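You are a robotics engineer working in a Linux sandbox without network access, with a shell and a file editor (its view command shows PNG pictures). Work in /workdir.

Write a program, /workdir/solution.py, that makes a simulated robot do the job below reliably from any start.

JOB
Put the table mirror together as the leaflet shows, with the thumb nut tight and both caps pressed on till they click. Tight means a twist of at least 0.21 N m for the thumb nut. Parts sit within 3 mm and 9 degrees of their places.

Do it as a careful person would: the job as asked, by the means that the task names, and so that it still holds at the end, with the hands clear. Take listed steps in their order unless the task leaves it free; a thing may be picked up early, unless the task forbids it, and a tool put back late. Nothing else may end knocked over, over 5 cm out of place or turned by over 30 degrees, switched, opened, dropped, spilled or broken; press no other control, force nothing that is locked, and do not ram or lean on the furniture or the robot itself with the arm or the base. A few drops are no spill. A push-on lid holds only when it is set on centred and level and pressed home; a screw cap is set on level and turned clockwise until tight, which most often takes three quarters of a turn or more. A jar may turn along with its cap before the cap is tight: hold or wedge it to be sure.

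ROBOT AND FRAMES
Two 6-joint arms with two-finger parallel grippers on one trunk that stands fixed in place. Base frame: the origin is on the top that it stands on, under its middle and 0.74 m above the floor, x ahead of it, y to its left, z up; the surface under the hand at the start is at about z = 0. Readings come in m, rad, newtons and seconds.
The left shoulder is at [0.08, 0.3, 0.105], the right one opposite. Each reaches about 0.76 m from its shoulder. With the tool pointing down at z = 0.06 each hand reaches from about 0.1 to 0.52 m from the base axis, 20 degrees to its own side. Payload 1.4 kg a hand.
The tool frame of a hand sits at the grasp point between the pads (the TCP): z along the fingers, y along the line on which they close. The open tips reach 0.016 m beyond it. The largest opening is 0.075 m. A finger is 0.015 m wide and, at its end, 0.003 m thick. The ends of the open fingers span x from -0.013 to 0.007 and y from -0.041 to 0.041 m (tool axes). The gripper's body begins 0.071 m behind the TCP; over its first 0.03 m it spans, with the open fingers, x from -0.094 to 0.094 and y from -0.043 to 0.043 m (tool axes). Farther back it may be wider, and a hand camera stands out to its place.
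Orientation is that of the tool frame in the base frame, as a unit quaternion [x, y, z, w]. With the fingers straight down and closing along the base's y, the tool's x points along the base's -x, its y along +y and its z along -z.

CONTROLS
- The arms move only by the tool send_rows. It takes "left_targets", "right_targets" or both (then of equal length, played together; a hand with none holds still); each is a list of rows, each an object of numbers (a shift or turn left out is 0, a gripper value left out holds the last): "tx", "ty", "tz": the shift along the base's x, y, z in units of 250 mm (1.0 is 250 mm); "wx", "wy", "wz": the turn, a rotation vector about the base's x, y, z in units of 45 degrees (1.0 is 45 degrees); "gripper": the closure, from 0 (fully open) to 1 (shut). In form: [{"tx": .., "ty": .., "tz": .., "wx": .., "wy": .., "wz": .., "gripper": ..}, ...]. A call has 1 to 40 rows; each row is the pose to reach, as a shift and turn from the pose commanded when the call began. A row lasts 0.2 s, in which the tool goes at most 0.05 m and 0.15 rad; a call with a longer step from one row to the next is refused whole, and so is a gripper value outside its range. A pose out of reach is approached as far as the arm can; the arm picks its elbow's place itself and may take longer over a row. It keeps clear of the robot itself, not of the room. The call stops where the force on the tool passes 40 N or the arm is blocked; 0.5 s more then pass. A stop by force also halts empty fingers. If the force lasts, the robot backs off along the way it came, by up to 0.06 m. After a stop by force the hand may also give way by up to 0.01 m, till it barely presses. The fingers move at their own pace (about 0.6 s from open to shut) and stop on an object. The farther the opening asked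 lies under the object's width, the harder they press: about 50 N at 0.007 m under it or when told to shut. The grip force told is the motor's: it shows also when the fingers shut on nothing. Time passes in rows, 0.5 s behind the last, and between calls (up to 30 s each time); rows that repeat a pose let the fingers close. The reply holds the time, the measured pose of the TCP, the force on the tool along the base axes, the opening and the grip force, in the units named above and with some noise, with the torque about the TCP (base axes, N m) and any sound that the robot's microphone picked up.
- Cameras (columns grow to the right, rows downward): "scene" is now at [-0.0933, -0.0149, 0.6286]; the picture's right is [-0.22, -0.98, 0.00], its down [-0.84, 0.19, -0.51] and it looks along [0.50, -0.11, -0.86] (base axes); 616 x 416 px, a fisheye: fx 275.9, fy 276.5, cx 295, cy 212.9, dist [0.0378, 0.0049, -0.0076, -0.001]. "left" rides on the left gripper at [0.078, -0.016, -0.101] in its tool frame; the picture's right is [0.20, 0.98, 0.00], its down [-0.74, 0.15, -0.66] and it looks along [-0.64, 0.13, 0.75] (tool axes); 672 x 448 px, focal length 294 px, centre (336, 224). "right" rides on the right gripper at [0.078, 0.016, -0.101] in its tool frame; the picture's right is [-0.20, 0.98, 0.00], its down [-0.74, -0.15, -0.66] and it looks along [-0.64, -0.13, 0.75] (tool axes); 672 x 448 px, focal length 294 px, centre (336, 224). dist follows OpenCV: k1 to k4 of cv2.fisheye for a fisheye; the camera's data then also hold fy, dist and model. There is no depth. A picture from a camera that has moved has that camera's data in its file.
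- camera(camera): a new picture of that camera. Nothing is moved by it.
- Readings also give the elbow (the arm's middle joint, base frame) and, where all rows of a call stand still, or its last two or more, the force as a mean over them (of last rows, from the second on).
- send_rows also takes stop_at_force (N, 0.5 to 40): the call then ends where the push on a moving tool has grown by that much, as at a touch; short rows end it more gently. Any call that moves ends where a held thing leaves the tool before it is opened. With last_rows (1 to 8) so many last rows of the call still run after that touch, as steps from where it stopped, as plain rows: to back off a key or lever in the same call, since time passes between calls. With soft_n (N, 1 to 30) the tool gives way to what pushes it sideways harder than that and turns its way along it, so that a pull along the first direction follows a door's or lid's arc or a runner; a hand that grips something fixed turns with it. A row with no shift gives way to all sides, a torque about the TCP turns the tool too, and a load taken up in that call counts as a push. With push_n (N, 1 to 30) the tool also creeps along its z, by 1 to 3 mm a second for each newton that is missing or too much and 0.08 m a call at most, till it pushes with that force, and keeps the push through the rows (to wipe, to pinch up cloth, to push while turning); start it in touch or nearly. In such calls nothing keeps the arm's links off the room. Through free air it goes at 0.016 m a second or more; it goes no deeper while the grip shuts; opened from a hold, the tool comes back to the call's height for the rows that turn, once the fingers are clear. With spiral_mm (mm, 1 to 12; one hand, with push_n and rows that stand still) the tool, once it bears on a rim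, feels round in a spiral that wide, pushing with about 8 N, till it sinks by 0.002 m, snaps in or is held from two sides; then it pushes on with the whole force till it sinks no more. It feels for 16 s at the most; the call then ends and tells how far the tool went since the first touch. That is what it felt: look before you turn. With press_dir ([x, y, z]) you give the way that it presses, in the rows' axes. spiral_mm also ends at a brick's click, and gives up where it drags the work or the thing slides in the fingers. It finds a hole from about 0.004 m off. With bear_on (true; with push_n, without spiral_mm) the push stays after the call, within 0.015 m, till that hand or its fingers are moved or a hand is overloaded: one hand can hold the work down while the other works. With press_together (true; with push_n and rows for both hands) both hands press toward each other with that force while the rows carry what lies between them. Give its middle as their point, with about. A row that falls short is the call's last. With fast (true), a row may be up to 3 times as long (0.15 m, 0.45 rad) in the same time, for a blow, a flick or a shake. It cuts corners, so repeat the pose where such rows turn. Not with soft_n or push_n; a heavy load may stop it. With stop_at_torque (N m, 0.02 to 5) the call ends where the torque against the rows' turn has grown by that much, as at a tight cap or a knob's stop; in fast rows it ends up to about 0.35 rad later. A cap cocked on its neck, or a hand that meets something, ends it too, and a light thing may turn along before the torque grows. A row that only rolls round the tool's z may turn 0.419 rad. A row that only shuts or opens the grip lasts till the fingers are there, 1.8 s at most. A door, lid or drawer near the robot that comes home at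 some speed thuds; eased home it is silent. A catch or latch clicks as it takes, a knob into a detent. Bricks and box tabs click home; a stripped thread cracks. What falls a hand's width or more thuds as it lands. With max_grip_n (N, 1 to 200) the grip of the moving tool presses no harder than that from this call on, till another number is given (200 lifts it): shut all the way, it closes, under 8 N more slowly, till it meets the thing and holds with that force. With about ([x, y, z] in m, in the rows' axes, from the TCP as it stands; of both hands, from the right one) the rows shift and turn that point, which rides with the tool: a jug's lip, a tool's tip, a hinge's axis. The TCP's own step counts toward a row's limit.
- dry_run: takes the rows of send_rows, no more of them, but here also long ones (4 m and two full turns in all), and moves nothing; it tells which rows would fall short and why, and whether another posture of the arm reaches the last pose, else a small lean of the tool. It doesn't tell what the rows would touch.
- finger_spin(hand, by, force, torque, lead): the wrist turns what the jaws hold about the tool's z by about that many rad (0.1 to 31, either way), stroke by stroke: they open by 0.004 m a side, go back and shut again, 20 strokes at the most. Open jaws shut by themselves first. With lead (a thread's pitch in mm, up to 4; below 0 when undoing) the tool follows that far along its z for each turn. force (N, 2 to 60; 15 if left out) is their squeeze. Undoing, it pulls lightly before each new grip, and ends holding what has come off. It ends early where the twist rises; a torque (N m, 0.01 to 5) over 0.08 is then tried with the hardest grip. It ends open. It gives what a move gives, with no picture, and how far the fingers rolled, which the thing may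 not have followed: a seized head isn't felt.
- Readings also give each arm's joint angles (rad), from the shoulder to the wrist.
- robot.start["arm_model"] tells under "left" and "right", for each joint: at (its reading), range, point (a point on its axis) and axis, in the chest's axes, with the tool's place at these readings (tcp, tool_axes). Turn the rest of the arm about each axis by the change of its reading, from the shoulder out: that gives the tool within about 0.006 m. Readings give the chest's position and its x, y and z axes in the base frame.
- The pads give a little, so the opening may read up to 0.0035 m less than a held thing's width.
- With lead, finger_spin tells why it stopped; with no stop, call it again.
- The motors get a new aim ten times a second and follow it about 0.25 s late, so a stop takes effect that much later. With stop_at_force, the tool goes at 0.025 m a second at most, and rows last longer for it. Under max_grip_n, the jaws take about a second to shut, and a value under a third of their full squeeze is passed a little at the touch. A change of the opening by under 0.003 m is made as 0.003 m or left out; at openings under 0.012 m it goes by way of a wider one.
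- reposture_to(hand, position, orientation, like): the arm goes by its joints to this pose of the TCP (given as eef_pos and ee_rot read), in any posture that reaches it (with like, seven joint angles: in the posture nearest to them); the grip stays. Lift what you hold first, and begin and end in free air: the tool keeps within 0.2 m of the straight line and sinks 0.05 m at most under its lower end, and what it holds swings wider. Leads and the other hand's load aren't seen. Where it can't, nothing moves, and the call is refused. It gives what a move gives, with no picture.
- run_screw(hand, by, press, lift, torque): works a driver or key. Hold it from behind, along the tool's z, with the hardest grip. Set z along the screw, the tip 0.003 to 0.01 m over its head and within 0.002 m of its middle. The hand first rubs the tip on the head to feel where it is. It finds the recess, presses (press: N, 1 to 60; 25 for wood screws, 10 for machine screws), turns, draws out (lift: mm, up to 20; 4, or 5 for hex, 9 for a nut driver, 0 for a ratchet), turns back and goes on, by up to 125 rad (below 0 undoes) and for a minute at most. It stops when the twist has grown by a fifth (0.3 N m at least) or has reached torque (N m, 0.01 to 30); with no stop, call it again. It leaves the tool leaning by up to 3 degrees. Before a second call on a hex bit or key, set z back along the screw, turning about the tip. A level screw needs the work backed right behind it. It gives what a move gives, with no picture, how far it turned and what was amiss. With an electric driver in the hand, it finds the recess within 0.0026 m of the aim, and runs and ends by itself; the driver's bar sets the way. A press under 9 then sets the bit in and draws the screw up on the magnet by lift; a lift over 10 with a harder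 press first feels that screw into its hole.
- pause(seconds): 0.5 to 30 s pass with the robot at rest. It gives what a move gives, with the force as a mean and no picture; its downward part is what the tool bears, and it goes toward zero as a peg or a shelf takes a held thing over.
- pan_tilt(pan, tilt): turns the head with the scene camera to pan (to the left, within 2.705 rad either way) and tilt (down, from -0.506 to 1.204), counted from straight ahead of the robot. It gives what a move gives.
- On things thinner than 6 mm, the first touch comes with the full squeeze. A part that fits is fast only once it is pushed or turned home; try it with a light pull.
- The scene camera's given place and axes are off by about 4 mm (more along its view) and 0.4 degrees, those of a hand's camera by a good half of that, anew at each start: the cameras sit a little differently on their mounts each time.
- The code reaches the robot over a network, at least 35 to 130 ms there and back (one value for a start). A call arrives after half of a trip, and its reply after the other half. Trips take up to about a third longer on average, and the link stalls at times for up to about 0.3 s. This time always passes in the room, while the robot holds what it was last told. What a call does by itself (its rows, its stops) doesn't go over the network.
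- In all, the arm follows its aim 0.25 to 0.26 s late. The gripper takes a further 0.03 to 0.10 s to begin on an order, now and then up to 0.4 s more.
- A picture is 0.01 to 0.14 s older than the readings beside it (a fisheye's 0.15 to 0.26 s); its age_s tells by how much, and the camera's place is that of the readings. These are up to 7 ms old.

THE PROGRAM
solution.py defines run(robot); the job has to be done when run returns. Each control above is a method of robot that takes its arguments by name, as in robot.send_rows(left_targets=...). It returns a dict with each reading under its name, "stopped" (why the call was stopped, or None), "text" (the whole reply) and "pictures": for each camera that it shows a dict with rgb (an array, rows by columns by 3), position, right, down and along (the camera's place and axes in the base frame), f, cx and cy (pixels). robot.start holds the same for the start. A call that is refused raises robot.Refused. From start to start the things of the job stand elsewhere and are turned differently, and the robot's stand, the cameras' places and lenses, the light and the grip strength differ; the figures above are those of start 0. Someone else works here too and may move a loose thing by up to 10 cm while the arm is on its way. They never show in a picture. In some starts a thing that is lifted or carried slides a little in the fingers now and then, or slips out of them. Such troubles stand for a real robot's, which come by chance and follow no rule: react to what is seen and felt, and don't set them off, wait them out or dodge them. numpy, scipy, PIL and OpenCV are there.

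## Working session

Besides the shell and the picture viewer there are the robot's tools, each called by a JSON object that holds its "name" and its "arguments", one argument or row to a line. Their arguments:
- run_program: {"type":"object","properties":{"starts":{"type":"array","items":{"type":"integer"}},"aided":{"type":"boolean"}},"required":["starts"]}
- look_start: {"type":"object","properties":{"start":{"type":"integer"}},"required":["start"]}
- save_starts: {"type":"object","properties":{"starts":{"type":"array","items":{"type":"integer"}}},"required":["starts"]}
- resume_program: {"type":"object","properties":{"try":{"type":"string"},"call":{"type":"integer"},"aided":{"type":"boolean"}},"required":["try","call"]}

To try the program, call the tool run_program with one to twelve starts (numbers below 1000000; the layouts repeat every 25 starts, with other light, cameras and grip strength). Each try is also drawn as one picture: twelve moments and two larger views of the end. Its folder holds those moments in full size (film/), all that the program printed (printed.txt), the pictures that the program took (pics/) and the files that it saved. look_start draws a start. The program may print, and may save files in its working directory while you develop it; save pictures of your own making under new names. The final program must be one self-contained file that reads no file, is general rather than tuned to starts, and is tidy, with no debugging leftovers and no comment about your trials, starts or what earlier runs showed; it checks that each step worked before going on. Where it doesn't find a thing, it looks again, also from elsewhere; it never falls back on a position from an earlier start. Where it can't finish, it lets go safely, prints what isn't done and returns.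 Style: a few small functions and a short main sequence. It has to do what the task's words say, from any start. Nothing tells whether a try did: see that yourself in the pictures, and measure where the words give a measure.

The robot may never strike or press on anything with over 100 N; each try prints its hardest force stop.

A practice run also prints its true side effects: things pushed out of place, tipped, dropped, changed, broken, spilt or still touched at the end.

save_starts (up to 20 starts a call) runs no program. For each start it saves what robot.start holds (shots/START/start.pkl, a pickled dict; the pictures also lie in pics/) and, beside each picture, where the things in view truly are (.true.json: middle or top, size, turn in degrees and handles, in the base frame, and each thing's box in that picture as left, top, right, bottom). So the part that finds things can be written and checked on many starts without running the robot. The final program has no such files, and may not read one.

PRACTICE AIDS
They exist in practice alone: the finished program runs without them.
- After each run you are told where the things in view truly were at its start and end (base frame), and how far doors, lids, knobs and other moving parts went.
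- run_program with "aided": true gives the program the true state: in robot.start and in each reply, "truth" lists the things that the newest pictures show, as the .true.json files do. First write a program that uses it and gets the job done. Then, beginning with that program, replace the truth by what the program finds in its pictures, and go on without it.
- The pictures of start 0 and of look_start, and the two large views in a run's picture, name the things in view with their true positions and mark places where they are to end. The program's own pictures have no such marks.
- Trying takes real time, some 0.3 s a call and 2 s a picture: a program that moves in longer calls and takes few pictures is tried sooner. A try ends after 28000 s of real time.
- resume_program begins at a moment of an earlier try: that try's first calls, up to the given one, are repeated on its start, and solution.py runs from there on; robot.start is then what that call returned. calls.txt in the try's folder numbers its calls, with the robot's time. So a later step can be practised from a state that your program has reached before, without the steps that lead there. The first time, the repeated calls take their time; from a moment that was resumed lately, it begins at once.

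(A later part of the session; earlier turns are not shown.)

```bash
cd /workdir; cat src/a_frames.py src/b_shapes.py src/c_arm.py
```

```text
"""Puts the table mirror together as its leaflet shows.

The parts are found by colour and then measured by fitting their edges to the pictures. One Kalman
filter holds the parts' poses together with the errors of the arms and cameras, so that a held part
can be steered onto its seat. Lengths are in metres, except where a shape or table says millimetres.
"""
import collections
import functools
import itertools
import re

import cv2
import numpy as np
from scipy.spatial import ConvexHull
from scipy.spatial.distance import cdist
from scipy.spatial.transform import Rotation

MM, DEG = 1e-3, np.pi / 180
X, Y, Z = np.eye(3)
SIDES = ("left", "right")
inv, norm = np.linalg.inv, np.linalg.norm


class Trouble(Exception):
    """A step did not work out."""


# ---------------------------------------------------------------- frames

def frame(shift=(0, 0, 0), turn=(0, 0, 0)):
    """4 x 4 pose(s) from shift(s) and rotation vector(s)."""
    shift, turn = np.broadcast_arrays(np.asarray(shift, float), np.asarray(turn, float))
    pose = np.zeros(shift.shape[:-1] + (4, 4))
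    pose[..., :3, :3] = Rotation.from_rotvec(turn.reshape(-1, 3).copy()).as_matrix().reshape(shift.shape + (3,))
    pose[..., :3, 3], pose[..., 3, 3] = shift, 1
    return pose


def spin(angle, axis=Z):
    return frame(turn=np.multiply.outer(angle, axis))


def from_axes(origin, axes):
    return frame(origin, Rotation.from_matrix(np.transpose(axes)).as_rotvec())


def camera_pose(picture):
    return from_axes(picture["position"], [picture["right"], picture["down"], picture["along"]])


def unframe(pose):
    """Shift and rotation vector of a pose, as six numbers."""
    return np.r_[pose[:3, 3], Rotation.from_matrix(pose[:3, :3]).as_rotvec()]


def carry(pose, points):
    """Points moved by a pose, or by each of a stack of poses."""
    return points @ np.swapaxes(pose[..., :3, :3], -1, -2) + pose[..., None, :3, 3]


def level(pose):
    """The room's axes at a pose's origin, as seen from that pose."""
    return inv(pose) @ frame(pose[:3, 3])


def line(start, end, pace):
    """Poses from just after the start to the end, at most this far apart."""
    step = unframe(inv(start) @ end)
    shares = np.linspace(0, 1, 2 + int(max(norm(step[:3]) / pace, norm(step[3:]) / 0.13)))[1:, None]
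    return start @ frame(shares * step[:3], shares * step[3:])


def adjoint(pose):
    """Turns a small motion given in the pose's own frame into one in the outer frame."""
    turn = pose[:3, :3]
    return np.block([[turn, np.cross(pose[:3, 3], turn.T).T], [np.zeros((3, 3)), turn]])


def covariance(sigma, along):
    """The covariance of a small motion whose standard deviations refer to the axes of a pose."""
    effect = adjoint(along) * sigma
    return effect @ effect.T


def spread(shift_mm, turn_deg):
    """Six standard deviations from one or three for the shift and one or three for the turn."""
    return np.r_[np.ones(3) * shift_mm * MM, np.ones(3) * turn_deg * DEG]


# ---------------------------------------------------------------- shapes (millimetres)

def square(a, b, z, x=0, y=0):
    return np.array([[x + a, y + b, z], [x - a, y + b, z], [x - a, y - b, z], [x + a, y - b, z]], float)


def ring(a, z, corners=12, b=None):
    angle = np.arange(corners) * 2 * np.pi / corners
    return np.c_[a * np.cos(angle), (b or a) * np.sin(angle), np.full(corners, z)]


def skin(corners, spacing):
    """Points about this far apart all over the convex hull of the corners."""
    points = []
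    for a, b, c in corners[ConvexHull(corners).simplices]:
        steps = np.linspace(0, 1, int(max(norm(b - a), norm(c - a), norm(c - b)) / spacing) + 2)
        s, t = np.meshgrid(steps, steps)
        points.append((a + s[..., None] * (b - a) + t[..., None] * (c - a))[s + t < 1.001])
    points = np.vstack([corners] + points)
    return points[np.unique(np.round(points / spacing), axis=0, return_index=True)[1]]


class Shape:
    """Edges to look for in pictures, and convex solids that hide things and stand in the way."""

    def __init__(self, colour=None, symmetry=2):
        self.colour, self.symmetry = colour, symmetry
        self.edges, self.faces = np.zeros((0, 2, 3)), np.zeros((0, 2, 3))
        self.painted = np.zeros(0, bool)
        self.solids, self.points, self.paint = [], np.zeros((0, 3)), np.zeros((0, 3))

    def hull(self):
        corners = self.paint[ConvexHull(self.paint.round(4), qhull_options="QJ").vertices]
        return corners[::len(corners) // 60 + 1]

    @property
    def radius(self):
        return norm(self.paint[:, :2], axis=1).max()

    @property
    def grain(self):
        """How finely the thing's place is searched."""
        return max(4 * MM, self.radius / 12)

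    def lines(self, starts, ends, faces=0, painted=True):
        """Edges; one with the normals of two faces shows only where it is the outline."""
        edges = np.stack([starts, ends], 1) * MM
        self.edges = np.r_[self.edges, edges]
        self.faces = np.r_[self.faces, np.zeros_like(edges) + faces]
        self.painted = np.r_[self.painted, [painted] * len(edges)]
        return self

    def loop(self, corners, faces=0, painted=True):
        return self.lines(corners, np.roll(corners, -1, 0), faces, painted)

    def solid(self, corners, painted=True):
        corners = np.reshape(corners, (-1, 3)) * MM
        planes = np.unique(ConvexHull(corners).equations.round(6), axis=0)
        self.solids.append((planes, corners))
        points = skin(corners, 3 * MM)
        self.points = np.r_[self.points, points]
        self.paint = np.r_[self.paint, points] if painted else self.paint
        return self

    def loft(self, loops, rounded=False, rims=None, solid=True, painted=True):
        """A body through a stack of loops; of a rounded one, only the listed rims are sharp."""
        loops = np.array(loops, float)
        sides = np.cross(np.roll(loops[:-1], -1, 1) - loops[:-1], loops[1:] - loops[:-1])
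        lid = np.cross(loops[0], np.roll(loops[0], -1, 0)).sum(0) + 0 * sides[:1]
        normals = np.r_[-lid, sides, lid]
        for k, loop in enumerate(loops):
            self.loop(loop, 0 if rims is None or k in rims else np.stack(normals[k:k + 2], 1), painted)
            if k:
                self.lines(loops[k - 1], loop, np.stack([np.roll(normals[k], 1, 0), normals[k]], 1) * rounded, painted)
        return self.solid(loops, painted) if solid else self

    def box(self, a, b, bottom, top, x=0, y=0, painted=True):
        return self.loft([square(a, b, bottom, x, y), square(a, b, top, x, y)], painted=painted)


def foot_shape():
    profile = (0.985, 0), (1, 7.2), (0.985, 9.2), (0.6, 13.8), (0.1, 15.7)
    shape = Shape("orange").loft([ring(71.3 * k, z, 48, 55 * k) for k, z in profile], True, [0])
    shape.loft([ring(5, 15.7, 16), ring(5, 64.5, 16)], True, painted=False)
    shape.box(3.6, 3.6, 64.5, 74.5, painted=False)
    return shape.loft([ring(2.9, 74.5), ring(2.9, 86), ring(1.9, 87)], True, [], painted=False)


def crossbar_shape():
    shape = Shape("orange").box(68.5, 11.5, 0, 9.5).loop(square(3.8, 3.8, 9.5))
    for x in (-80, 80):
        shape.box(11.5, 11.5, 0, 31.5, x).loop(square(8.6, 8.6, 31.5, x))
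    return shape


def fork(shape, x, length, width, bottom, floor, top):
    """Adds an upright with a bevelled slot along x."""
    prong = np.array([(width, bottom), (width, top), (4.8, top), (3.3, top - 1.5), (3.3, floor)])
    ends = x - length, x + length
    shape.loft([np.c_[np.full(10, end), np.r_[prong, prong[::-1] * [-1, 1]]] for end in ends], solid=False)
    for sign in (-1, 1):
        shape.solid([np.c_[np.full(5, end), prong * [sign, 1]] for end in ends])
    return shape.solid([square(length, width, z, x) for z in (bottom, floor)])


def mirror_shape():
    def circle(radius, y):
        return ring(radius, y, 48)[:, [0, 2, 1]]
    shape = Shape("orange")
    shape.loft([circle(66.3, -6.3), circle(67.3, -5.3), circle(67.3, 5.3), circle(66.3, 6.3)], True, [])
    shape.paint = shape.paint[norm(shape.paint[:, ::2], axis=1) > 61 * MM]
    tab = np.array([(3, 4), (2, 5), (-2, 5), (-3, 4), (-3, -4), (-2, -5), (2, -5), (3, -4)])
    for sign in (-1, 1):
        shape.loop(circle(60, 6.3 * sign)).loft([np.c_[np.full(8, x * sign), tab] for x in (71, 87)], painted=False)
        shape.solid([ring(6, x * sign)[:, ::-1] for x in (66, 70)], painted=False)
    return shape


def holder_shape():
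    shape = Shape("wood").box(60, 22, 0, 7)
    for x in (-33, 33):
        shape.box(13.5, 13.5, 7, 25.5, x)
    return shape


def rack_shape():
    shape = Shape("wood").box(100, 22, 0, 7)
    for x in (-80, 80):
        fork(shape, x, 6, 8.7, 7, 75, 86)
    return shape


def leaflet_shape():
    front = np.array([[210.4, -96.3, 4.9], [210.4, 54.3, 265.2], [-210.4, 54.3, 265.2], [-210.4, -96.3, 4.9]])
    shape = Shape("paper", 1).loop(front).solid(np.r_[front, square(210.4, 96, 0)])
    shape.paint = shape.paint[shape.paint @ [0, -0.866, 0.5] > 83 * MM]
    return shape


SHAPES = {
    "foot": foot_shape(),
    "column": Shape("cream", 12).loft([ring(13.2, 0), ring(13.2, 50)], True).loop(ring(5.5, 50)),
    "crossbar": crossbar_shape(),
    "nut": Shape("grey", 12).loft([ring(15, 3), ring(15, 15)], True).loop(ring(3, 15))
    .loft([ring(8, 0), ring(8, 3)], True, painted=False),
    "post": fork(Shape("cream"), 0, 8, 8, 0, 80, 102),
    "mirror": mirror_shape(),
    "cap": Shape("orange", 4).loft([square(11.4, 11.4, 0), square(11.4, 11.4, 13.5), square(8.35, 8.35, 18)])
    .loop(square(8.5, 8.5, 0)),
    "holder": holder_shape(),
    "rack": rack_shape(),
    "leaflet": leaflet_shape(),
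}

# Sections of a finger from its tip to its root: z, x of its two edges, thickness.
FINGER = np.array([(14.7, -3, 6.7, 2.2), (8, -11.4, 7, 3.3), (-10, -24.4, 7, 6.5), (-22, -33, 7, 10.9),
                   (-50, -64, 7, 22.6), (-71, -94, 10, 27), (-88, -94, 10, 27)])
FINGER_LOOPS = np.array([[(a, 0, z), (b, 0, z), (b, t, z), (a, t, z)] for z, a, b, t in FINGER])
OPEN = 74.9 * MM


def finger_shape():
    """One finger with its pad in the plane y = 0."""
    shape = Shape()
    for k in range(len(FINGER) - 1):
        shape.solid(FINGER_LOOPS[k:k + 2])
    return shape


def open_hand_shape():
    """The outline of the open fingers, which tells where the hand's camera truly sits."""
    shape = Shape()
    for line in ([(7, 22.6, -50), (7, 10.9, -22), (7, 6.5, -10), (7, 3.1, 9)],
                 [(6.7, 2.2, 14), (6.7, 0.2, 14)], [(4, 0, 14.7), (-3, 0, 14.7)],
                 [(-11.4, 0, 8), (-24.4, 0, -10), (-38.5, 0, -30)]):
        for sign in (-1, 1):
            corners = (np.array(line) + Y * OPEN / MM / 2) * [1, sign, 1]
            shape.lines(corners[:-1], corners[1:])
    return shape


SHAPES.update(finger=finger_shape(), hand=open_hand_shape(),
              palm=Shape().box(52, 43, -101, -69, -42),
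              stand=Shape().box(37, 105, 0, 12, 57, 297).box(37, 105, 0, 12, 57, -297)
              .solid([ring(58, 0), ring(58, 35), ring(45, 70)]))


def kind(name):
    return name.split()[0]


def shape_of(name):
    return SHAPES[kind(name)]


def turns(name):
    """The turns about its upright axis that leave a thing looking the same."""
    return spin(np.arange(shape_of(name).symmetry) * 2 * np.pi / shape_of(name).symmetry)


def resting(name, tip=0, yaw=0):
    """Pose of a thing that touches the table round the origin, tipped by so many degrees toward a direction."""
    turn = spin(tip * DEG, spin(yaw * DEG)[:3, 1])
    points = carry(turn, shape_of(name).points)
    return frame(-np.r_[(points.min(0) + points.max(0))[:2] / 2, points[:, 2].min()]) @ turn


def turned_like(pose, model, name):
    """The pose, turned as nearly like the model as the thing's symmetry allows."""
    poses = pose @ turns(name)
    return poses[np.argmax(poses[:, :3, 0] @ model[:3, 0])]


# ---------------------------------------------------------------- arm

class Linkage:
    """Forward and inverse kinematics of one arm, for single postures or stacks of them."""

    SQUARE = np.array([0, 0, 1, 1, 1, 0]) * np.pi / 2  # upper arm upright, tool straight down

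    def __init__(self, start, side):
        model = start["arm_model"][side]
        self.used = [j for j, axis in enumerate(model["axis"]) if any(axis)]
        self.zero, self.limits, pivots, axes = (
            np.array(model[key], float)[self.used] for key in ("at", "range", "point", "axis"))
        self.pivots, self.axes = pivots + start["chest position"], axes / norm(axes, axis=1)[:, None]
        self.start_tool = from_axes(np.add(model["tcp"], start["chest position"]), model["tool_axes"])
        links = self.links(self.SQUARE)
        self.pivots = carry(links, self.pivots[:, None])[:, 0]
        self.pivots[:, 1] = self.pivots[0, 1]
        self.pivots[4:] = self.pivots[5, 0], self.pivots[0, 1], self.pivots[4, 2]
        self.axes = np.round(links[:, :3, :3] @ self.axes[..., None])[..., 0]
        self.tool = frame((links[5] @ self.start_tool)[:3, 3], np.pi * Y)
        self.zero, self.drag = self.SQUARE, np.ones(6)
        self.limits[2, 0] = 0.35  # a little short of the stretched elbow

    def links(self, q):
        """How each link has moved from where it is in the square posture."""
        links = frame(turn=self.axes * (q - self.zero)[..., None])
        links[..., :3, 3] = self.pivots - (links[..., :3, :3] @ self.pivots[..., None])[..., 0]
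        for j in range(1, 6):
            links[..., j, :, :] = links[..., j - 1, :, :] @ links[..., j, :, :]
        return links

    def forward(self, q):
        return self.links(q)[..., 5, :, :] @ self.tool

    def inverse(self, tool):
        """Joint angles for tool pose(s); beyond reach they lie outside the joints' ranges."""
        moved = tool @ inv(self.tool)
        wrist = carry(moved, self.pivots[5:])[..., 0, :] - self.pivots[0]
        heading = np.arctan2(wrist[..., 1], wrist[..., 0])
        m = spin(-heading) @ moved
        pitch = np.arctan2(m[..., 0, 2], m[..., 2, 2])
        in_plane = (self.pivots - self.pivots[0]) @ [1j, 0, 1]
        upper, fore, drop = np.diff(in_plane[1:5])
        span = wrist[..., 2] + 1j * norm(wrist[..., :2], axis=-1) - drop * np.exp(1j * pitch) - in_plane[1]
        cosine = (abs(span) ** 2 - abs(upper) ** 2 - abs(fore) ** 2) / (2 * abs(upper * fore))
        elbow = np.arccos(np.clip(cosine, -1, 1)) - np.angle(fore / upper)
        shoulder = np.angle(span / (upper + fore * np.exp(1j * elbow)))
        angles = np.stack([heading, shoulder, elbow, pitch - shoulder - elbow,
                           np.arcsin(np.clip(-m[..., 1, 2], -1, 1)), np.arctan2(m[..., 1, 0], m[..., 1, 1])], -1)
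        return self.zero + angles * self.axes.sum(1)

    def leeway(self, q):
        return np.minimum(q - self.limits[:, 0], self.limits[:, 1] - q).min(-1)

    def jacobian(self, q):
        """Motion of the tool, in its own frame, for a turn of each joint."""
        links = inv(self.forward(q)) @ self.links(q)
        axes = (links[:, :3, :3] @ self.axes[..., None])[..., 0]
        return np.c_[np.cross(carry(links, self.pivots[:, None])[:, 0], axes), axes].T

    def gravity(self, q):
        """Torque of the arm's own weight about each joint."""
        links, p = self.links(q), self.pivots
        centres = np.array([p[0], (p[1] + p[2]) / 2, (p[2] + p[3]) / 2, p[3], p[4], p[5] - [0.009, 0, 0.076]])
        weights = 9.81 * np.array([0, 1.5, 1, 0.45, 0.4, 0.7])[:, None]
        centres, pivots = (carry(links, x[:, None])[..., 0, :] for x in (centres, p))
        arms = np.flip(np.cumsum(np.flip(weights * centres, -2), -2), -2) - np.cumsum(weights[::-1], 0)[::-1] * pivots
        return ((links[..., :3, :3] @ self.axes[..., None])[..., 0] * np.cross(arms, -Z)).sum(-1)

    def give(self, q, force):
        """How far beyond a posture the joints must aim for the pads to push down with this force."""
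        push = self.forward(q)[2, :3] * -force
        return self.jacobian(q).T @ np.r_[push, np.cross(Z * 8 * MM, push)] / [80, 80, 80, 10, 10, 10]

    def friction(self, q):
        """How far each joint trails its aim."""
        load = np.array([0, 2, 1.5, 8, 0, 0]) * abs(self.gravity(q))
        return self.drag * (np.array([5, 5, 6, 9, 10, 10]) + load) * 1e-3
```

```bash
cd /workdir; cat src/d_belief.py src/e_vision.py
```

```text
# ---------------------------------------------------------------- what is where

class Belief:
    """Kalman filter over a tree of frames and the joints' error terms, six numbers each."""

    def __init__(self):
        self.value, self.parent, self.rows, self.arms = {}, {}, {}, {}
        self.cov = np.zeros((0, 0))

    def define(self, name, value, sigma, parent=None):
        """Enters a frame or term anew, with nothing known of it but this."""
        if name not in self.rows:
            self.rows[name] = slice(len(self.cov), len(self.cov) + 6)
            self.cov = np.pad(self.cov, (0, 6))
        self.value[name], self.parent[name] = value, parent
        self.cov[self.rows[name]] = self.cov[:, self.rows[name]] = 0
        self.loosen(name, sigma)

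    def loosen(self, name, sigma, along=np.eye(4)):
        """Allows for an unseen motion of a frame, about and along the axes of a pose within it."""
        self.cov[self.rows[name], self.rows[name]] += covariance(sigma, along)

    def fade(self, name, kept, sigma, home=np.eye(4)):
        """Lets a frame drift toward a new random pose within its play."""
        self.value[name] = home @ frame(*np.split(unframe(inv(home) @ self.value[name]) * kept, 2))
        self.cov[self.rows[name]] *= kept
        self.cov[:, self.rows[name]] *= kept
        self.loosen(name, sigma * np.sqrt(1 - kept ** 2))

    def locate(self, name):
        """Pose of a frame in the room, and how it depends on the filter's state."""
        if name is None:
            return np.eye(4), np.zeros((6, len(self.cov)))
        pose, jacobian = self.locate(self.parent[name])
        if name in self.arms:
            arm = self.arms[name]
            q = arm.q + arm.bend(arm.q)
            tool = arm.forward(q)
            pose, jacobian, joints = pose @ tool, adjoint(inv(tool)) @ jacobian, arm.jacobian(q)
            for term, factor in arm.terms(arm.q):
                jacobian[:, self.rows[term]] += joints * factor
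        jacobian = adjoint(inv(self.value[name])) @ jacobian
        jacobian[:, self.rows[name]] += np.eye(6)
        return pose @ self.value[name], jacobian

    def pose(self, name):
        return self.locate(name)[0]

    def relate(self, origin, name):
        """Pose of one frame as seen from another, and how it depends on the state."""
        (a, by_a), (b, by_b) = self.locate(origin), self.locate(name)
        return inv(a) @ b, by_b - adjoint(inv(b) @ a) @ by_a

    def doubt(self, origin, name):
        jacobian = self.relate(origin, name)[1]
        return jacobian @ self.cov @ jacobian.T + 1e-12 * np.eye(6)

    def settle(self, origin, name, pose, information):
        """Takes in a measurement, given the most likely relative pose that follows from it."""
        gain = self.cov @ self.relate(origin, name)[1].T
        doubt = self.doubt(origin, name)
        for _ in range(3):
            change = gain @ np.linalg.solve(doubt, unframe(inv(self.relate(origin, name)[0]) @ pose))
            for key, rows in self.rows.items():
                value, step = self.value[key], change[rows]
                self.value[key] = value + step if value.ndim == 1 else value @ frame(step[:3], step[3:])
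        self.cov -= gain @ np.linalg.solve(np.eye(6) + information @ doubt, information) @ gain.T
        self.cov = (self.cov + self.cov.T) / 2

    def insist(self, origin, name, pose, sigma, along=np.eye(4)):
        """Takes in that one frame has this pose as seen from another."""
        now, doubt, noise = self.relate(origin, name)[0], self.doubt(origin, name), covariance(sigma, along)
        step = doubt @ np.linalg.solve(doubt + noise, unframe(inv(now) @ pose))
        self.settle(origin, name, now @ frame(step[:3], step[3:]), inv(noise))

    def lineage(self, name):
        """A frame and all those that it rides on."""
        return [] if name is None else [name] + self.lineage(self.parent[name])

    def attach(self, name, parent):
        """From now on the frame rides with another parent."""
        pose, jacobian = self.relate(parent, name)
        change = np.eye(len(self.cov))
        change[self.rows[name]] = jacobian
        self.value[name], self.parent[name], self.cov = pose, parent, change @ self.cov @ change.T


# ---------------------------------------------------------------- pictures

# Warmth is log(red / blue) less that of the table: none of a class, full from, full up to, none again.
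WARMTH = {"orange": (0.4, 0.8, 9, 10), "wood": (0.3, 0.6, 1.1, 1.5), "cream": (0.06, 0.2, 0.5, 0.7),
          "paper": (0.19, 0.28, 1.5, 2), "grey": (0.02, 0.1, 0.3, 0.45), "metal": (-0.2, -0.1, 0.25, 0.4),
          "table": (-0.25, -0.15, 0.08, 0.18)}
COMPASS = ring(1, 0)[:, :2]
BALL = np.vstack([ring(np.cos(angle), np.sin(angle)) for angle in np.linspace(-1.2, 1.2, 5)])
# Of the points on a thing's rim: the share that lies on an edge, and their count. Evidence counts all its edges.
Fit = collections.namedtuple("Fit", "pose information share count evidence")


def blocked(solids, pose, points, margin):
    """Which of the camera's sight lines to these points pass through one of the solids."""
    back = inv(pose)
    eye, points, hit = back[:3, 3], carry(back, points), np.zeros(len(points), bool)
    rays = (points - eye) / norm(points - eye, axis=1)[:, None]
    for planes, corners in solids:
        middle = corners.mean(0)
        near = ~hit & (norm(np.cross(rays, middle - eye), axis=1) < norm(corners - middle, axis=1).max() + 2 * MM)
        if near.any():
            a = planes[:, :3] @ eye + planes[:, 3] - margin
            b = points[near] @ planes[:, :3].T + planes[:, 3] - margin
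            crossing = a / np.where(a == b, 1e-12, a - b)
            enter = np.where((a > 0) & (b <= 0), crossing, 0).max(1)
            leave = np.where((a <= 0) & (b > 0), crossing, 1).min(1)
            hit[near] = (enter < leave) & ~((a > 0) & (b > 0)).any(1)
    return hit


def read(image, pixels):
    """The image's values at these places."""
    flat = pixels.reshape(-1, 2).astype(np.float32)
    grid = np.pad(flat, ((0, 1024 - len(flat) % 1024), (0, 0))).reshape(-1, 1024, 2)
    values = cv2.remap(image, grid, None, cv2.INTER_LINEAR, borderMode=cv2.BORDER_REPLICATE)
    return values.reshape((-1,) + image.shape[2:])[:len(flat)].reshape(pixels.shape[:-1] + image.shape[2:])


class View:
    """One picture. Points and poses are given in its camera's frame."""

    def __init__(self, camera, picture):
        self.camera, self.dist = camera, picture.get("dist")
        self.rgb = picture["rgb"].astype(np.float32)
        self.focal = np.array([picture["f"], picture.get("fy", picture["f"])])
        self.centre = np.array([picture["cx"], picture["cy"]]) - 0.5
        self.smooth = cv2.GaussianBlur(self.rgb, (0, 0), 0.7)
        self.warmth = np.log((self.smooth[..., 0] + 4) / (self.smooth[..., 2] + 4))
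        self.things, self.balls, self.slopes, self.colours = {}, np.zeros((0, 4)), {}, {}

    def project(self, points):
        radius = norm(points[..., :2], axis=-1, keepdims=True) + 1e-9
        angle = np.minimum(np.arctan2(radius, points[..., 2:]), 1.45)
        bent = np.tan(angle) if self.dist is None else angle * np.polyval([*self.dist[::-1], 1], angle ** 2)
        return points[..., :2] / radius * bent * self.focal + self.centre

    def inside(self, pixels):
        return ((pixels > 3) & (pixels < np.array(self.rgb.shape[1::-1]) - 4)).all(-1)

    def likeness(self, colour):
        if colour not in self.colours:
            self.colours[colour] = np.interp(self.warmth, WARMTH[colour], [0, 1, 1, 0]).astype(np.float32)
        return self.colours[colour]

    def slope(self, pixels, normals, blur):
        """Strength of the colour change across and along edges with these normals."""
        if blur not in self.slopes:
            image = cv2.GaussianBlur(self.rgb, (0, 0), blur)
            self.slopes[blur] = [cv2.Sobel(image, cv2.CV_32F, k, 1 - k) / 8 for k in (1, 0)]
        gx, gy = (read(image, pixels) for image in self.slopes[blur])
        nx, ny = normals[..., :1], normals[..., 1:]
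        return norm(gx * nx + gy * ny, axis=-1), norm(gx * ny - gy * nx, axis=-1)

    def visible(self, points, name=None, pose=None):
        """Which points show, with the named thing at this pose and all else where it is believed."""
        shows = self.inside(self.project(points)) & (points[:, 2] > 0.03)
        length = norm(points, axis=1)[:, None]
        along = np.clip(points / length @ self.balls[:, :3].T, 0, length)
        shows &= (norm(self.balls[:, :3], axis=1) ** 2 - along * (2 * points / length @ self.balls[:, :3].T - along)
                  > self.balls[:, 3] ** 2).all(1)
        for other, place in self.things.items():
            if other != name and shows.any():
                shows[shows] = ~blocked(shape_of(other).solids, place, points[shows], 0.3 * MM)
        if name is not None and shows.any():
            shows[shows] = ~blocked(shape_of(name).solids, pose, points[shows], -0.2 * MM)
        return shows

    def presence(self, name):
        """How much of what should show of a thing has its colour; 1 if hardly any of it should show."""
        shape = shape_of(name)
        points = carry(self.things[name], shape.paint[::len(shape.paint) // 300 + 1])
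        points = points[self.visible(points, name, self.things[name])]
        return read(self.likeness(shape.colour), self.project(points)).mean() if len(points) > 15 else 1

    def cover(self):
        """Where the robot and the known things fill the picture."""
        cover = np.pad(np.zeros_like(self.warmth)[1:-1, 1:-1], 1, constant_values=1)
        hulls = [carry(pose, corners) for name, pose in self.things.items() for _, corners in shape_of(name).solids]
        hulls = [(hull[::len(hull) // 12 + 1, None] + hull).reshape(-1, 3) / 2 if len(hull) < 20 else hull for hull in hulls]
        for points in hulls + [ball[:3] + ball[3] * BALL for ball in self.balls]:
            if points[:, 2].max() > 0.02:
                cv2.fillConvexPoly(cover, cv2.convexHull(np.int32(self.project(points[points[:, 2] > 0.02]).round())), 1)
        return cover

    def rater(self, name):
        """Gives a function that tells how much the picture looks like a thing at a pose, shifted in many ways."""
        shape, cover = shape_of(name), self.cover()
        like = self.likeness({"grey": "metal"}.get(shape.colour, shape.colour))
        inner = like * (1 - cover) + 0.3 * cover
        outer = np.maximum(self.likeness("table"), 0.8 * (1 - like))
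        paint = shape.paint[np.random.default_rng(0).integers(len(shape.paint), size=60)]

        def rate(pose, shifts):
            rating, live = np.zeros(len(shifts)), np.arange(len(shifts))
            for count in (3, 10, 60):
                pixels = self.project(shifts[live, None] + carry(pose, paint[:count]))
                filled = read(inner, pixels).mean(1)
                live, pixels, filled = (values[filled > 0.4] for values in (live, pixels, filled))
            colour = np.median(read(self.smooth, pixels), axis=1)[:, None, None]
            pixels = self.project(shifts[live, None] + carry(pose, shape.hull))
            gap = np.maximum(2.5, shape.grain * self.focal[0] / norm(shifts[live] + pose[:3, 3], axis=1))
            rim = np.take_along_axis(pixels, np.argmax(pixels @ COMPASS.T, 1)[..., None], 1) + COMPASS * gap[:, None, None]
            sides = np.roll(rim, -1, 1) - rim
            rim, length = rim[:, :, None] + sides[:, :, None] * [[0.15], [0.5], [0.85]], norm(sides, axis=-1)
            contrast = np.clip(abs(np.log((colour + 8) / (read(self.smooth, rim) + 8))).max(-1) / 0.12, 0, 1)
            apart = np.where(read(cover, rim) > 0.5, 0.6, read(outer, rim) * contrast).mean(-1)
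            rating[live] = filled * ((apart * length).sum(1) / length.sum(1)) ** 2
            return rating

        return rate

    def outline(self, name, pose):
        """Points on a thing's visible edges, their normals in the picture, and which are its painted rim."""
        shape = shape_of(name)
        facing = np.einsum("eij,ej->ei", shape.faces, inv(pose)[:3, 3] - shape.edges[:, 0])
        ends = self.project(carry(pose, shape.edges))
        length = np.minimum(norm(ends[:, 1] - ends[:, 0], axis=1), 400) * (facing.prod(1) <= 0)
        total = np.cumsum(length)
        marks = np.arange(0.5, total[-1], max(1.5, total[-1] / 1000))
        edge = np.searchsorted(total, marks)
        run = shape.edges[edge, 1] - shape.edges[edge, 0]
        points = shape.edges[edge, 1] - run * ((total[edge] - marks) / length[edge])[:, None]
        shows = np.flatnonzero(self.visible(carry(pose, points), name, pose))
        shows = shows[::len(shows) // 300 + 1]
        edge, run, points = edge[shows], run[shows], points[shows]
        seen = carry(pose, points)
        aside = np.cross(seen, run @ pose[:3, :3].T)
        aside *= (norm(seen, axis=1) / norm(aside, axis=1) / self.focal[0])[:, None]
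        left, right = (blocked(shape.solids, pose, 3 * (seen + k * aside), 0) for k in (-1, 1))
        ahead = self.project(carry(pose, points + 1e-3 * run)) - self.project(seen)
        normals = ahead[:, ::-1] * [1, -1] / norm(ahead, axis=1)[:, None]
        outward = np.sum(normals * (self.project(seen + aside) - self.project(seen)), 1) * (0.5 - right)
        return points, normals * np.where(outward < 0, -1, 1)[:, None], ~(left & right) & shape.painted[edge]

    def motion(self, points, pose):
        """Pixels of a thing's points, and how they move with a small motion of the thing."""
        pixels = self.project(carry(pose, points))
        nudged = self.project(carry(pose @ frame(np.eye(6, 3) * 1e-6, np.eye(6, 3, -3) * 1e-6), points))
        return pixels, np.moveaxis(nudged - pixels, 0, -1) * 1e6

    def align(self, name, pose, doubt, points, normals, rim):
        """A rough pose by trying many within the doubt; also how many pixels it may still be off."""
        few = slice(None, None, len(points) // 80 + 1)
        (pixels, motion), normals, rim = self.motion(points[few], pose), normals[few], rim[few]
        root, colour = np.linalg.cholesky(doubt), shape_of(name).colour
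        reach = np.median(norm(motion @ root, axis=(1, 2)))
        draws, best = np.random.default_rng(0).normal(size=(900, 6)) * 1.3, np.zeros(6)
        draws[0], share = 0, 1
        while reach * share > 1.5:
            blur = min(4, round(reach * share / 6 + 0.8))
            tries = best + share * draws
            moved = pixels + np.moveaxis(motion @ root @ tries.T, -1, 0)
            across, along = self.slope(moved, normals, blur)
            score = np.clip((across - along) * blur / 8, 0, 1)
            if colour:
                like = self.likeness(colour)
                score += rim * (read(like, moved - normals * (blur + 1)) - read(like, moved + normals * (blur + 1)) / 2)
            best, share = tries[np.argmax(score.mean(1) - 0.004 * (tries ** 2).sum(1))], share * 0.4
        return pose @ frame(*np.split(root @ best, 2)), min(2 + reach / 2, 5)

    def nearest_edges(self, pixels, normals, reach):
        """Offsets to the likeliest edges along the normals, and how clear these are."""
        steps = np.arange(-reach - 0.5, reach + 0.51, 0.5)
        across, along = self.slope(pixels[:, None] + steps[:, None] * normals[:, None], normals[:, None], 0.6)
        across = cv2.GaussianBlur(across, (3, 1), 0, borderType=cv2.BORDER_REPLICATE)
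        before, here, after = across[:, :-2], across[:, 1:-1], across[:, 2:]
        peak = (here > before) & (here >= after) & (here > 2.5) & (along[:, 1:-1] < 0.6 * here)
        best = np.arange(len(pixels)), np.argmax(peak * np.sqrt(here) * np.exp(-1.4 * (steps[1:-1] / reach) ** 2), 1)
        finer = 0.25 * (before - after) / np.minimum(before - 2 * here + after, -1e-6)
        return steps[1:-1][best[1]] + finer[best] * peak[best], (peak * np.minimum(here / 8, 1))[best]

    def fit(self, name, believed, doubt, start):
        """Fits a thing's edges to the picture, or gives None if hardly any of them should show."""
        drawn, (points, normals, rim) = start, self.outline(name, start)
        if rim.sum() < 12:
            return None
        pose, first = self.align(name, start, doubt, points, normals, rim)
        for reach in (first, first, 3, 2.5, 2, 2)[2 * (first < 3):]:
            if abs(self.project(carry(pose, points)) - self.project(carry(drawn, points))).max() > 1.5:
                drawn, (points, normals, rim) = pose, self.outline(name, pose)
            if rim.sum() < 12:
                return None
            pixels, motion = self.motion(points, pose)
            offset, clear = self.nearest_edges(pixels, normals, reach)
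            sigma = np.hypot(0.3, 0.15 * MM * self.focal[0] / norm(carry(pose, points.mean(0)[None])))
            weight = clear / (1 + (offset / (0.25 * reach)) ** 2) / sigma ** 2 / (1 + len(points) / 20)
            rows = np.c_[np.einsum("ni,nij->nj", normals, motion), rim, offset]
            sums = rows.T @ (rows * weight[:, None])
            sums -= np.outer(sums[6], sums[6]) / (sums[6, 6] + 0.25 ** -2)  # blur may swell or shrink the rim
            information, stiffness = sums[:6, :6], inv(doubt)
            step = np.linalg.solve(information + stiffness, sums[:6, 7] - stiffness @ unframe(inv(believed) @ pose))
            pose = pose @ frame(step[:3], step[3:])
        found = (clear > 0) * np.clip(2 - 1.6 * abs(offset - rows[:, :6] @ step), 0, 1)
        return Fit(pose, information, found[rim].mean(), rim.sum(), np.sum(found - 0.4))
```

```bash
cd /workdir; cat src/f_hand.py src/g_world.py
```

```text
def between(stops, count):
    """Evenly spaced points from each stop to the next."""
    return np.vstack([np.linspace(a, b, count) for a, b in zip(stops, stops[1:])])


# Balls (middle and radius) that cover the gripper behind its fingers, and the mast of the head.
PALM = np.array([(x, y, -85, 17) for x in (-80, -55, -30, -5) for y in (-27, -9, 9, 27)]
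                + [(-44, 0, -115, 36), (-44, 0, -145, 36), (15, 0, -112, 20), (45, 0, -116, 20)]) * MM
MAST = np.linspace((0, 0, 0, 0.035), (-0.08, 0, 0.4, 0.03), 12)
FINGER_POINTS = np.vstack([between(np.r_[loop, loop[:1]], 2 + int(np.ptp(loop[:, 0]) / 12))
                           for loop in between(FINGER_LOOPS, 3).reshape(-1, 4, 3)[1::2]]) * MM
PLAY = spread(0.4, 0.08)
REACH = np.array([0.4, 0.4, 0.35, 0.25, 0.2, 0.12])  # about how far a turn of each joint moves the hand


def closure(opening):
    return float(np.clip(1 - opening / OPEN, 0, 1))


class Arm(Linkage):
    """One arm with its gripper. q are its readings; angles are what the joints truly have."""

    def __init__(self, start, side, belief):
        super().__init__(start, side)
        self.side, self.belief, self.held = side, belief, None
        self.q, self.opening = self.inverse(self.start_tool), start[side + "_grip_width"]
        self.heading, self.slack, self.pressed = np.zeros(6), np.zeros(6), np.zeros(6)
        picture = start["pictures"][side]
        self.mount = inv(self.start_tool) @ camera_pose(picture)
        belief.arms[side] = self
        belief.define(side + " base", frame(), spread(0, 0))
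        belief.loosen(side + " base", spread(3, [0.7, 1.2, 0.7]), frame(self.pivots[0]))
        belief.define(side + " offset", np.zeros(6), np.array([15, 15, 18, 55, 30, 45]) * 1e-3)
        belief.define(side + " sag", np.array([0, 0.8, 2.5, 6, 9, 1]) * 1e-3, np.array([0.1, 1, 1, 3, 3, 1]) * 1e-3)
        belief.define(side + " slack", -np.array([2.5, 0.8, 0.5, 0.5, 1, 1]) * 1e-3, np.r_[1.5, [0.7] * 5] * 1e-3)
        belief.define(side, frame(), PLAY, side + " base")
        belief.define(side + " camera", self.mount, spread(2, 0.3), side)
        belief.define("hand " + side, frame(), spread(0.15, 0.1), side)

    def terms(self, q):
        return (self.side + " offset", 1), (self.side + " sag", self.gravity(q)), (self.side + " slack", self.slack)

    def bend(self, q):
        """True joint angles less the readings."""
        return sum(self.belief.value[term] * factor for term, factor in self.terms(q))

    def angles(self):
        return self.q + self.bend(self.q)

    def tool_at(self, angles):
        return self.belief.value[self.side + " base"] @ self.forward(angles) @ self.belief.value[self.side]

    def solve(self, tool):
        return self.inverse(inv(self.belief.value[self.side + " base"]) @ tool @ inv(self.belief.value[self.side]))

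    def room_to_move(self, angles):
        return self.leeway(angles - self.bend(self.q))

    def moved(self, q):
        """Takes in new readings."""
        change, self.q = q - self.q, q
        self.slack = np.clip(self.slack + change / np.maximum(-self.belief.value[self.side + " slack"], 1e-3), -1, 1)
        self.belief.fade(self.side, np.exp(-min(norm(change), 0.01) * 8 - norm(change) * 3), PLAY)

    def balls(self, angles):
        """Middles and radii of balls over base and upper arm (8), forearm (8), wrist, palm and camera."""
        links, share = self.links(angles), np.eye(6)
        limbs = np.r_[share[:1], between(share[1:4], 7), share[4:5]] @ carry(links, self.pivots[:, None])[..., 0, :]
        motor = carry(links[..., 3, :, :], self.pivots[4:5] + 0.07 * X)
        hand = np.r_[PALM, np.c_[carry(self.mount, square(9, 9, -12) * MM), [14 * MM] * 4]]
        middles = np.concatenate([limbs, motor, carry(self.tool_at(angles), hand[:, :3])], -2)
        return middles, np.r_[[0.05] * 8, [0.042] * 8, 0.035, hand[:, 3]]


# ---------------------------------------------------------------- the world

LOOSE = ("foot", "crossbar", "column", "cap 1", "cap 2", "nut")
FIXED = ("leaflet", "rack", "holder")
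STORED = {"post 1": ("holder", frame([0.033, 0, 0.008])), "post 2": ("holder", frame([-0.033, 0, 0.008])),
          "mirror": ("rack", frame(Z * 0.08))}
WIDTH = {"foot": 10, "column": 25.5, "crossbar": 23, "nut": 29, "post": 16, "mirror": 12.6, "cap": 22.8}
IN_STAND, SEATED = spread([0.6, 0.4, 0.3], [1, 0.6, 0.7]), spread([0.5, 0.5, 1.2], [1.5, 1.5, 2.5])
ON_TABLE = spread([3, 3, 0.1], [0.1, 0.1, 3])
PADS = frame(Z * 8 * MM)
PARK = np.array([0, -0.6, 1.8, 1.33, np.pi / 2, 0])
ABSENT = 0.3  # a thing is gone if less than this share of it shows in its colour


class World:
    """The robot with all that it knows of the room."""

    def __init__(self, robot):
        self.robot, self.belief, self.rng = robot, Belief(), np.random.default_rng(0)
        self.arms = {side: Arm(robot.start, side, self.belief) for side in SIDES}
        self.missing, self.unsure, self.handled, self.done = set(LOOSE + FIXED), set(), set(), set()
        self.places = [arm.start_tool[:3, 3] for arm in self.arms.values()] + [(-0.08, 0.44, 0), (-0.08, -0.44, 0)]
        self.tints, self.plays, self.clicked, self.setbacks = {}, {}, False, 0
        self.belief.define("head", frame(), spread(0, 0))
        self.belief.define("scene camera", frame(), spread([4, 4, 6], 0.5), "head")
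        for name in FIXED + LOOSE:
            self.put(name, frame())
        for name, (stand, pose) in STORED.items():
            self.mount(name, stand, pose)

    def poses(self, *without):
        """Where all things are that have been found."""
        return {name: self.belief.pose(name) for name in (*FIXED, *LOOSE, *STORED)
                if name not in without and self.missing.isdisjoint(self.belief.lineage(name))}

    def offset(self, name, goal):
        return unframe(inv(goal) @ self.belief.pose(name))

    def holder(self):
        return next((arm for arm in self.arms.values() if arm.held), None)

    def partner(self, arm):
        return self.arms[SIDES[arm.side == "left"]]

    def put(self, name, pose, sigma=ON_TABLE):
        """Enters a thing as resting on the table."""
        self.belief.define(name, pose, spread(0, 0))
        self.belief.loosen(name, sigma, level(pose))

    def mount(self, name, parent, pose):
        """Enters a thing as sitting on another, with some play."""
        self.plays[name] = IN_STAND if parent in FIXED else SEATED, pose
        self.belief.define(name, pose, self.plays[name][0], parent)

    def lose(self, name):
        self.put(name, self.belief.pose(name))
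        self.missing.add(name)
        self.unsure.discard(name)
        if not any(name in self.belief.lineage(step)[1:] for step in self.done):
            self.done.discard(name)

    def unsettle(self, name, size):
        """Allows for a thing to have slid by about so many millimetres, in the ways that it can."""
        belief, parent, upright = self.belief, self.belief.parent[name], level(self.belief.pose(name))
        if parent in self.arms:
            belief.loosen(name, size * spread([0, 0, 1.5], 0), upright)
            belief.loosen(name, size * spread([0.25, 0.03, 0.25], [0.1, 0.5, 0.1]), inv(belief.value[name]) @ PADS)
        elif parent:
            belief.fade(name, 1 / (1 + size ** 2), *self.plays[name])
        else:
            belief.loosen(name, size * spread([1, 1, 0], [0, 0, 1.5]), upright)

    def jostle(self, size):
        """Allows for the foot to have been pushed, and for the posts on it to have shifted in their play."""
        for name in {"foot", "post 1", "post 2"} & self.done:
            self.unsettle(name, size)

    # ------------------------------------------------------------ seeing

    def view(self, camera, picture=None):
        """Makes a picture ready for measuring, with all that may hide a thing in it."""
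        picture = picture or self.robot.camera(camera=camera)["pictures"][camera]
        belief, view = self.belief, View(camera + " camera", picture)
        told = camera_pose(picture)
        if camera == "scene" and norm(unframe(inv(told) @ belief.value["head"])) > 2e-3:
            belief.define("head", told, spread(1, 0.15))
        self.arrange(view)
        if camera not in self.tints:
            table = np.mgrid[0.1:0.55:0.01, -0.35:0.35:0.01, 0:1].reshape(3, -1).T
            table = carry(inv(view.pose), table)
            self.tints[camera] = np.percentile(read(view.warmth, view.project(table[view.visible(table)])), 30)
        view.warmth -= self.tints[camera]
        return view

    def arrange(self, view, posture=None):
        """Tells a view where everything is; with a posture, as its own arm would see it from there."""
        own = self.arms.get(kind(view.camera))
        view.pose = self.belief.pose(view.camera) if posture is None else own.tool_at(posture) @ own.mount
        back = inv(view.pose)
        view.things = {name: back @ pose for name, pose in {**self.poses(), "stand": frame()}.items()}
        view.balls = np.c_[carry(back, MAST[:, :3]), MAST[:, 3]]
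        for side, arm in self.arms.items():
            angles = posture if arm is own and posture is not None else arm.angles()
            tool = view.things["palm " + side] = back @ arm.tool_at(angles)
            for k, flip in enumerate((np.eye(4), np.diag([1.0, -1, 1, 1]))):
                view.things[f"finger {side} {k}"] = tool @ flip @ frame(Y * arm.opening / 2)
            middles, radii = arm.balls(angles)
            view.balls = np.r_[view.balls, np.c_[carry(back, middles), radii][:14 if arm is own else None]]

    def measure(self, view, name):
        """Fits one thing. Gives whether it was found, or None where too little of it should show."""
        believed, doubt = self.belief.relate(view.camera, name)[0], self.belief.doubt(view.camera, name)
        swing = np.sqrt(doubt[5, 5])
        fits = [view.fit(name, believed, doubt, believed @ spin(k * swing))
                for k in ((0, -1, 1) if swing > 6 * DEG else (0,))]
        fit = max(filter(None, fits), key=lambda fit: fit.share, default=None)
        if fit and fit.share > 0.62 + 3 / fit.count:
            self.belief.settle(view.camera, name, fit.pose, fit.information)
            self.arrange(view)
            return True
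        return False if fit and fit.count > 25 else None

    def measure_all(self, view):
        """Measures the things that are near enough, the most telling first. The fitted mirror swings too freely."""
        distance = {name: norm(view.things[name][:3, 3]) for name in self.poses("leaflet", *self.done & {"mirror"})}
        names = [name for name in distance if distance[name] < max(0.4, 1.6 * view.pose[2, 3])]
        names.sort(key=lambda name: -len(shape_of(name).paint) / distance[name] ** 2)
        return {name: self.measure(view, name) for name in names}

    def seek(self, view, name):
        """Measures a thing that is not quite where it was believed to be."""
        belief = self.belief
        before = dict(belief.value), belief.cov.copy()
        for size in (3, 9, 20) if belief.parent[name] in self.arms else (3, 9):
            for other in set(belief.lineage(name)) & {*LOOSE, *STORED}:
                self.unsettle(other, size)
            if self.measure(view, name):
                return True
        belief.value, belief.cov = before
        return False

    def look(self, arm, *needed):
        """Measures with a hand's camera, and makes sure that the needed things are still there."""
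        view = self.view(arm.side)
        seen = self.measure_all(view)
        for name in dict.fromkeys(needed):
            found = seen.get(name) is False and self.seek(view, name) or seen.get(name)
            loose = found is False and name in (*LOOSE, *STORED) and self.belief.parent[name] is None
            if not found and name != arm.held and view.presence(name) < (0.85 if loose else ABSENT):
                self.unsure |= set(self.belief.lineage(name)) & {name, "foot"}
                raise Trouble(f"the {name} is not where it should be")

    # ------------------------------------------------------------ moving

    def take(self, reply):
        """Takes in the readings of a reply."""
        self.clicked |= bool(re.search(r"heard:.*(snap|click)", reply["text"]))
        for side, arm in self.arms.items():
            tool = arm.forward(np.array(reply[side + "_joint angles"])[arm.used])
            tool[:3, 3] = reply[side + "_eef_pos"]
            arm.moved(arm.inverse(tool))
            arm.opening = reply[side + "_grip_width"]
        return reply

    def command(self, arm, rows, **options):
        """Sends rows to one arm, and makes sure that it still has what it held."""
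        reply = self.take(self.robot.send_rows(**{arm.side + "_targets": rows}, **options))
        if reply["stopped"] or "push_n" in options:
            arm.heading, arm.pressed = np.zeros(6), np.zeros(6)
        if arm.held and arm.opening < 0.4 * WIDTH[kind(arm.held)] * MM:
            name, arm.held = arm.held, None
            self.lose(name)
            raise Trouble(f"the {name} has slipped out of the fingers")
        if reply["stopped"] and not options:
            raise Trouble(f"the {arm.side} arm was stopped")
        return reply

    def grip(self, arm, opening):
        self.command(arm, [{"gripper": closure(opening)}] * 3)

    def send(self, arm, aims, opening, options):
        """Sends rows through these poses, the first of which is the one now commanded."""
        poses = [aims[0]]
        for aim in aims[1:]:
            poses += list(line(poses[-1], aim, 0.045))
        poses += poses[-1:] * 2
        for first in range(0, len(poses) - 1, 40):
            origin, rows = poses[first], []
            for pose in poses[first + 1:first + 41]:
                row = np.r_[(pose - origin)[:3, 3] / 0.25, unframe(pose @ inv(origin))[3:] / (45 * DEG)]
                rows.append(dict(zip(("tx", "ty", "tz", "wx", "wy", "wz"), row.tolist())))
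            if opening is not None:
                rows[0]["gripper"] = closure(opening)
            reply = self.command(arm, rows, **options)
            if reply["stopped"]:
                break
        return reply

    def follow(self, arm, path, opening=None, press=False, **options):
        """Leads an arm through true joint angles, aiming ahead of each joint by its friction."""
        anchor = arm.angles() + arm.pressed
        path, headings = np.r_[[anchor], path], [arm.heading]
        for angles in path[1:]:
            turned = (abs(angles - anchor) > 5e-4) | ((angles - anchor) * headings[-1] > 0)
            headings.append(np.where(turned, np.sign(angles - anchor), headings[-1]))
            anchor = np.where(turned, angles, anchor)
        slack = self.belief.value[arm.side + " slack"]
        aims = path - arm.bend(path) + slack * (arm.slack - headings) + arm.friction(path) * headings
        reply = self.send(arm, arm.forward(np.clip(aims, *(arm.limits + [0.004, -0.004]).T)), opening, options)
        arm.slack = np.where(abs(np.diff(path, axis=0)).sum(0) > 0.02, headings[-1], arm.slack)
        if not reply["stopped"]:
            if not (press or arm.pressed.any()) and abs(path - path[0]).max() < 0.2:
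                overshoot = (arm.angles() - path[-1]) * headings[-1] * (headings[-1] * arm.heading < 0)
                arm.drag *= 1 - np.clip(0.2 * overshoot / arm.friction(path[-1]), -0.2, 0.2)
            arm.heading, arm.pressed = headings[-1], (path[-1] - arm.angles()) * press
        return reply

    def glide(self, arm, goal, pace=0.015, **options):
        """Moves the tool straight to a true pose."""
        path = arm.solve(line(arm.tool_at(arm.angles() + arm.pressed), goal, pace))
        if arm.room_to_move(path).min() < 0.01:
            raise Trouble(f"the {arm.side} arm is at the end of its reach")
        return self.follow(arm, path, **options)

    def rise(self, arm, height):
        """Lifts the tool straight up, or draws it back along itself where it can go no higher."""
        tool = self.belief.pose(arm.side)
        goals = frame(Z * height) @ tool, tool @ frame(-Z * height)
        self.glide(arm, goals[int(arm.room_to_move(arm.solve(goals[0])) < 0.02)])

    def travel(self, arm, goal, opening=None):
        """Takes an arm round all obstacles to these joint angles."""
        load = arm.held and carry(self.belief.value[arm.held], shape_of(arm.held).points[::12])
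        room, widths = Room(self, self.poses(arm.held)), list({arm.opening, opening or arm.opening})
        for margin in (14, 9, 5, 5, 5):
            stops = room.route(arm, goal, widths, load, margin * MM)
            if stops:
                break
            if margin == 5:
                self.rise(arm, 0.02)
        else:
            raise Trouble(f"no free way for the {arm.side} arm")
        path = []
        for a, b in zip(stops, stops[1:]):
            path += list(np.linspace(a, b, int(norm((b - a) * REACH) / 0.03) + 2)[1:]) + [b]
        if arm.held:
            self.unsettle(arm.held, 3)
        self.follow(arm, path, opening)

    def approach(self, arm, goal, opening=None):
        """The same, with the other arm out of the way."""
        self.park(self.partner(arm))
        self.travel(arm, goal, opening)

    def park(self, *arms):
        for arm in arms or self.arms.values():
            if norm(arm.angles() - PARK) > 0.1:
                if not arm.held and arm.opening < 0.032:
                    self.grip(arm, arm.opening + 0.02)
                self.travel(arm, PARK, None if arm.held else OPEN)
```

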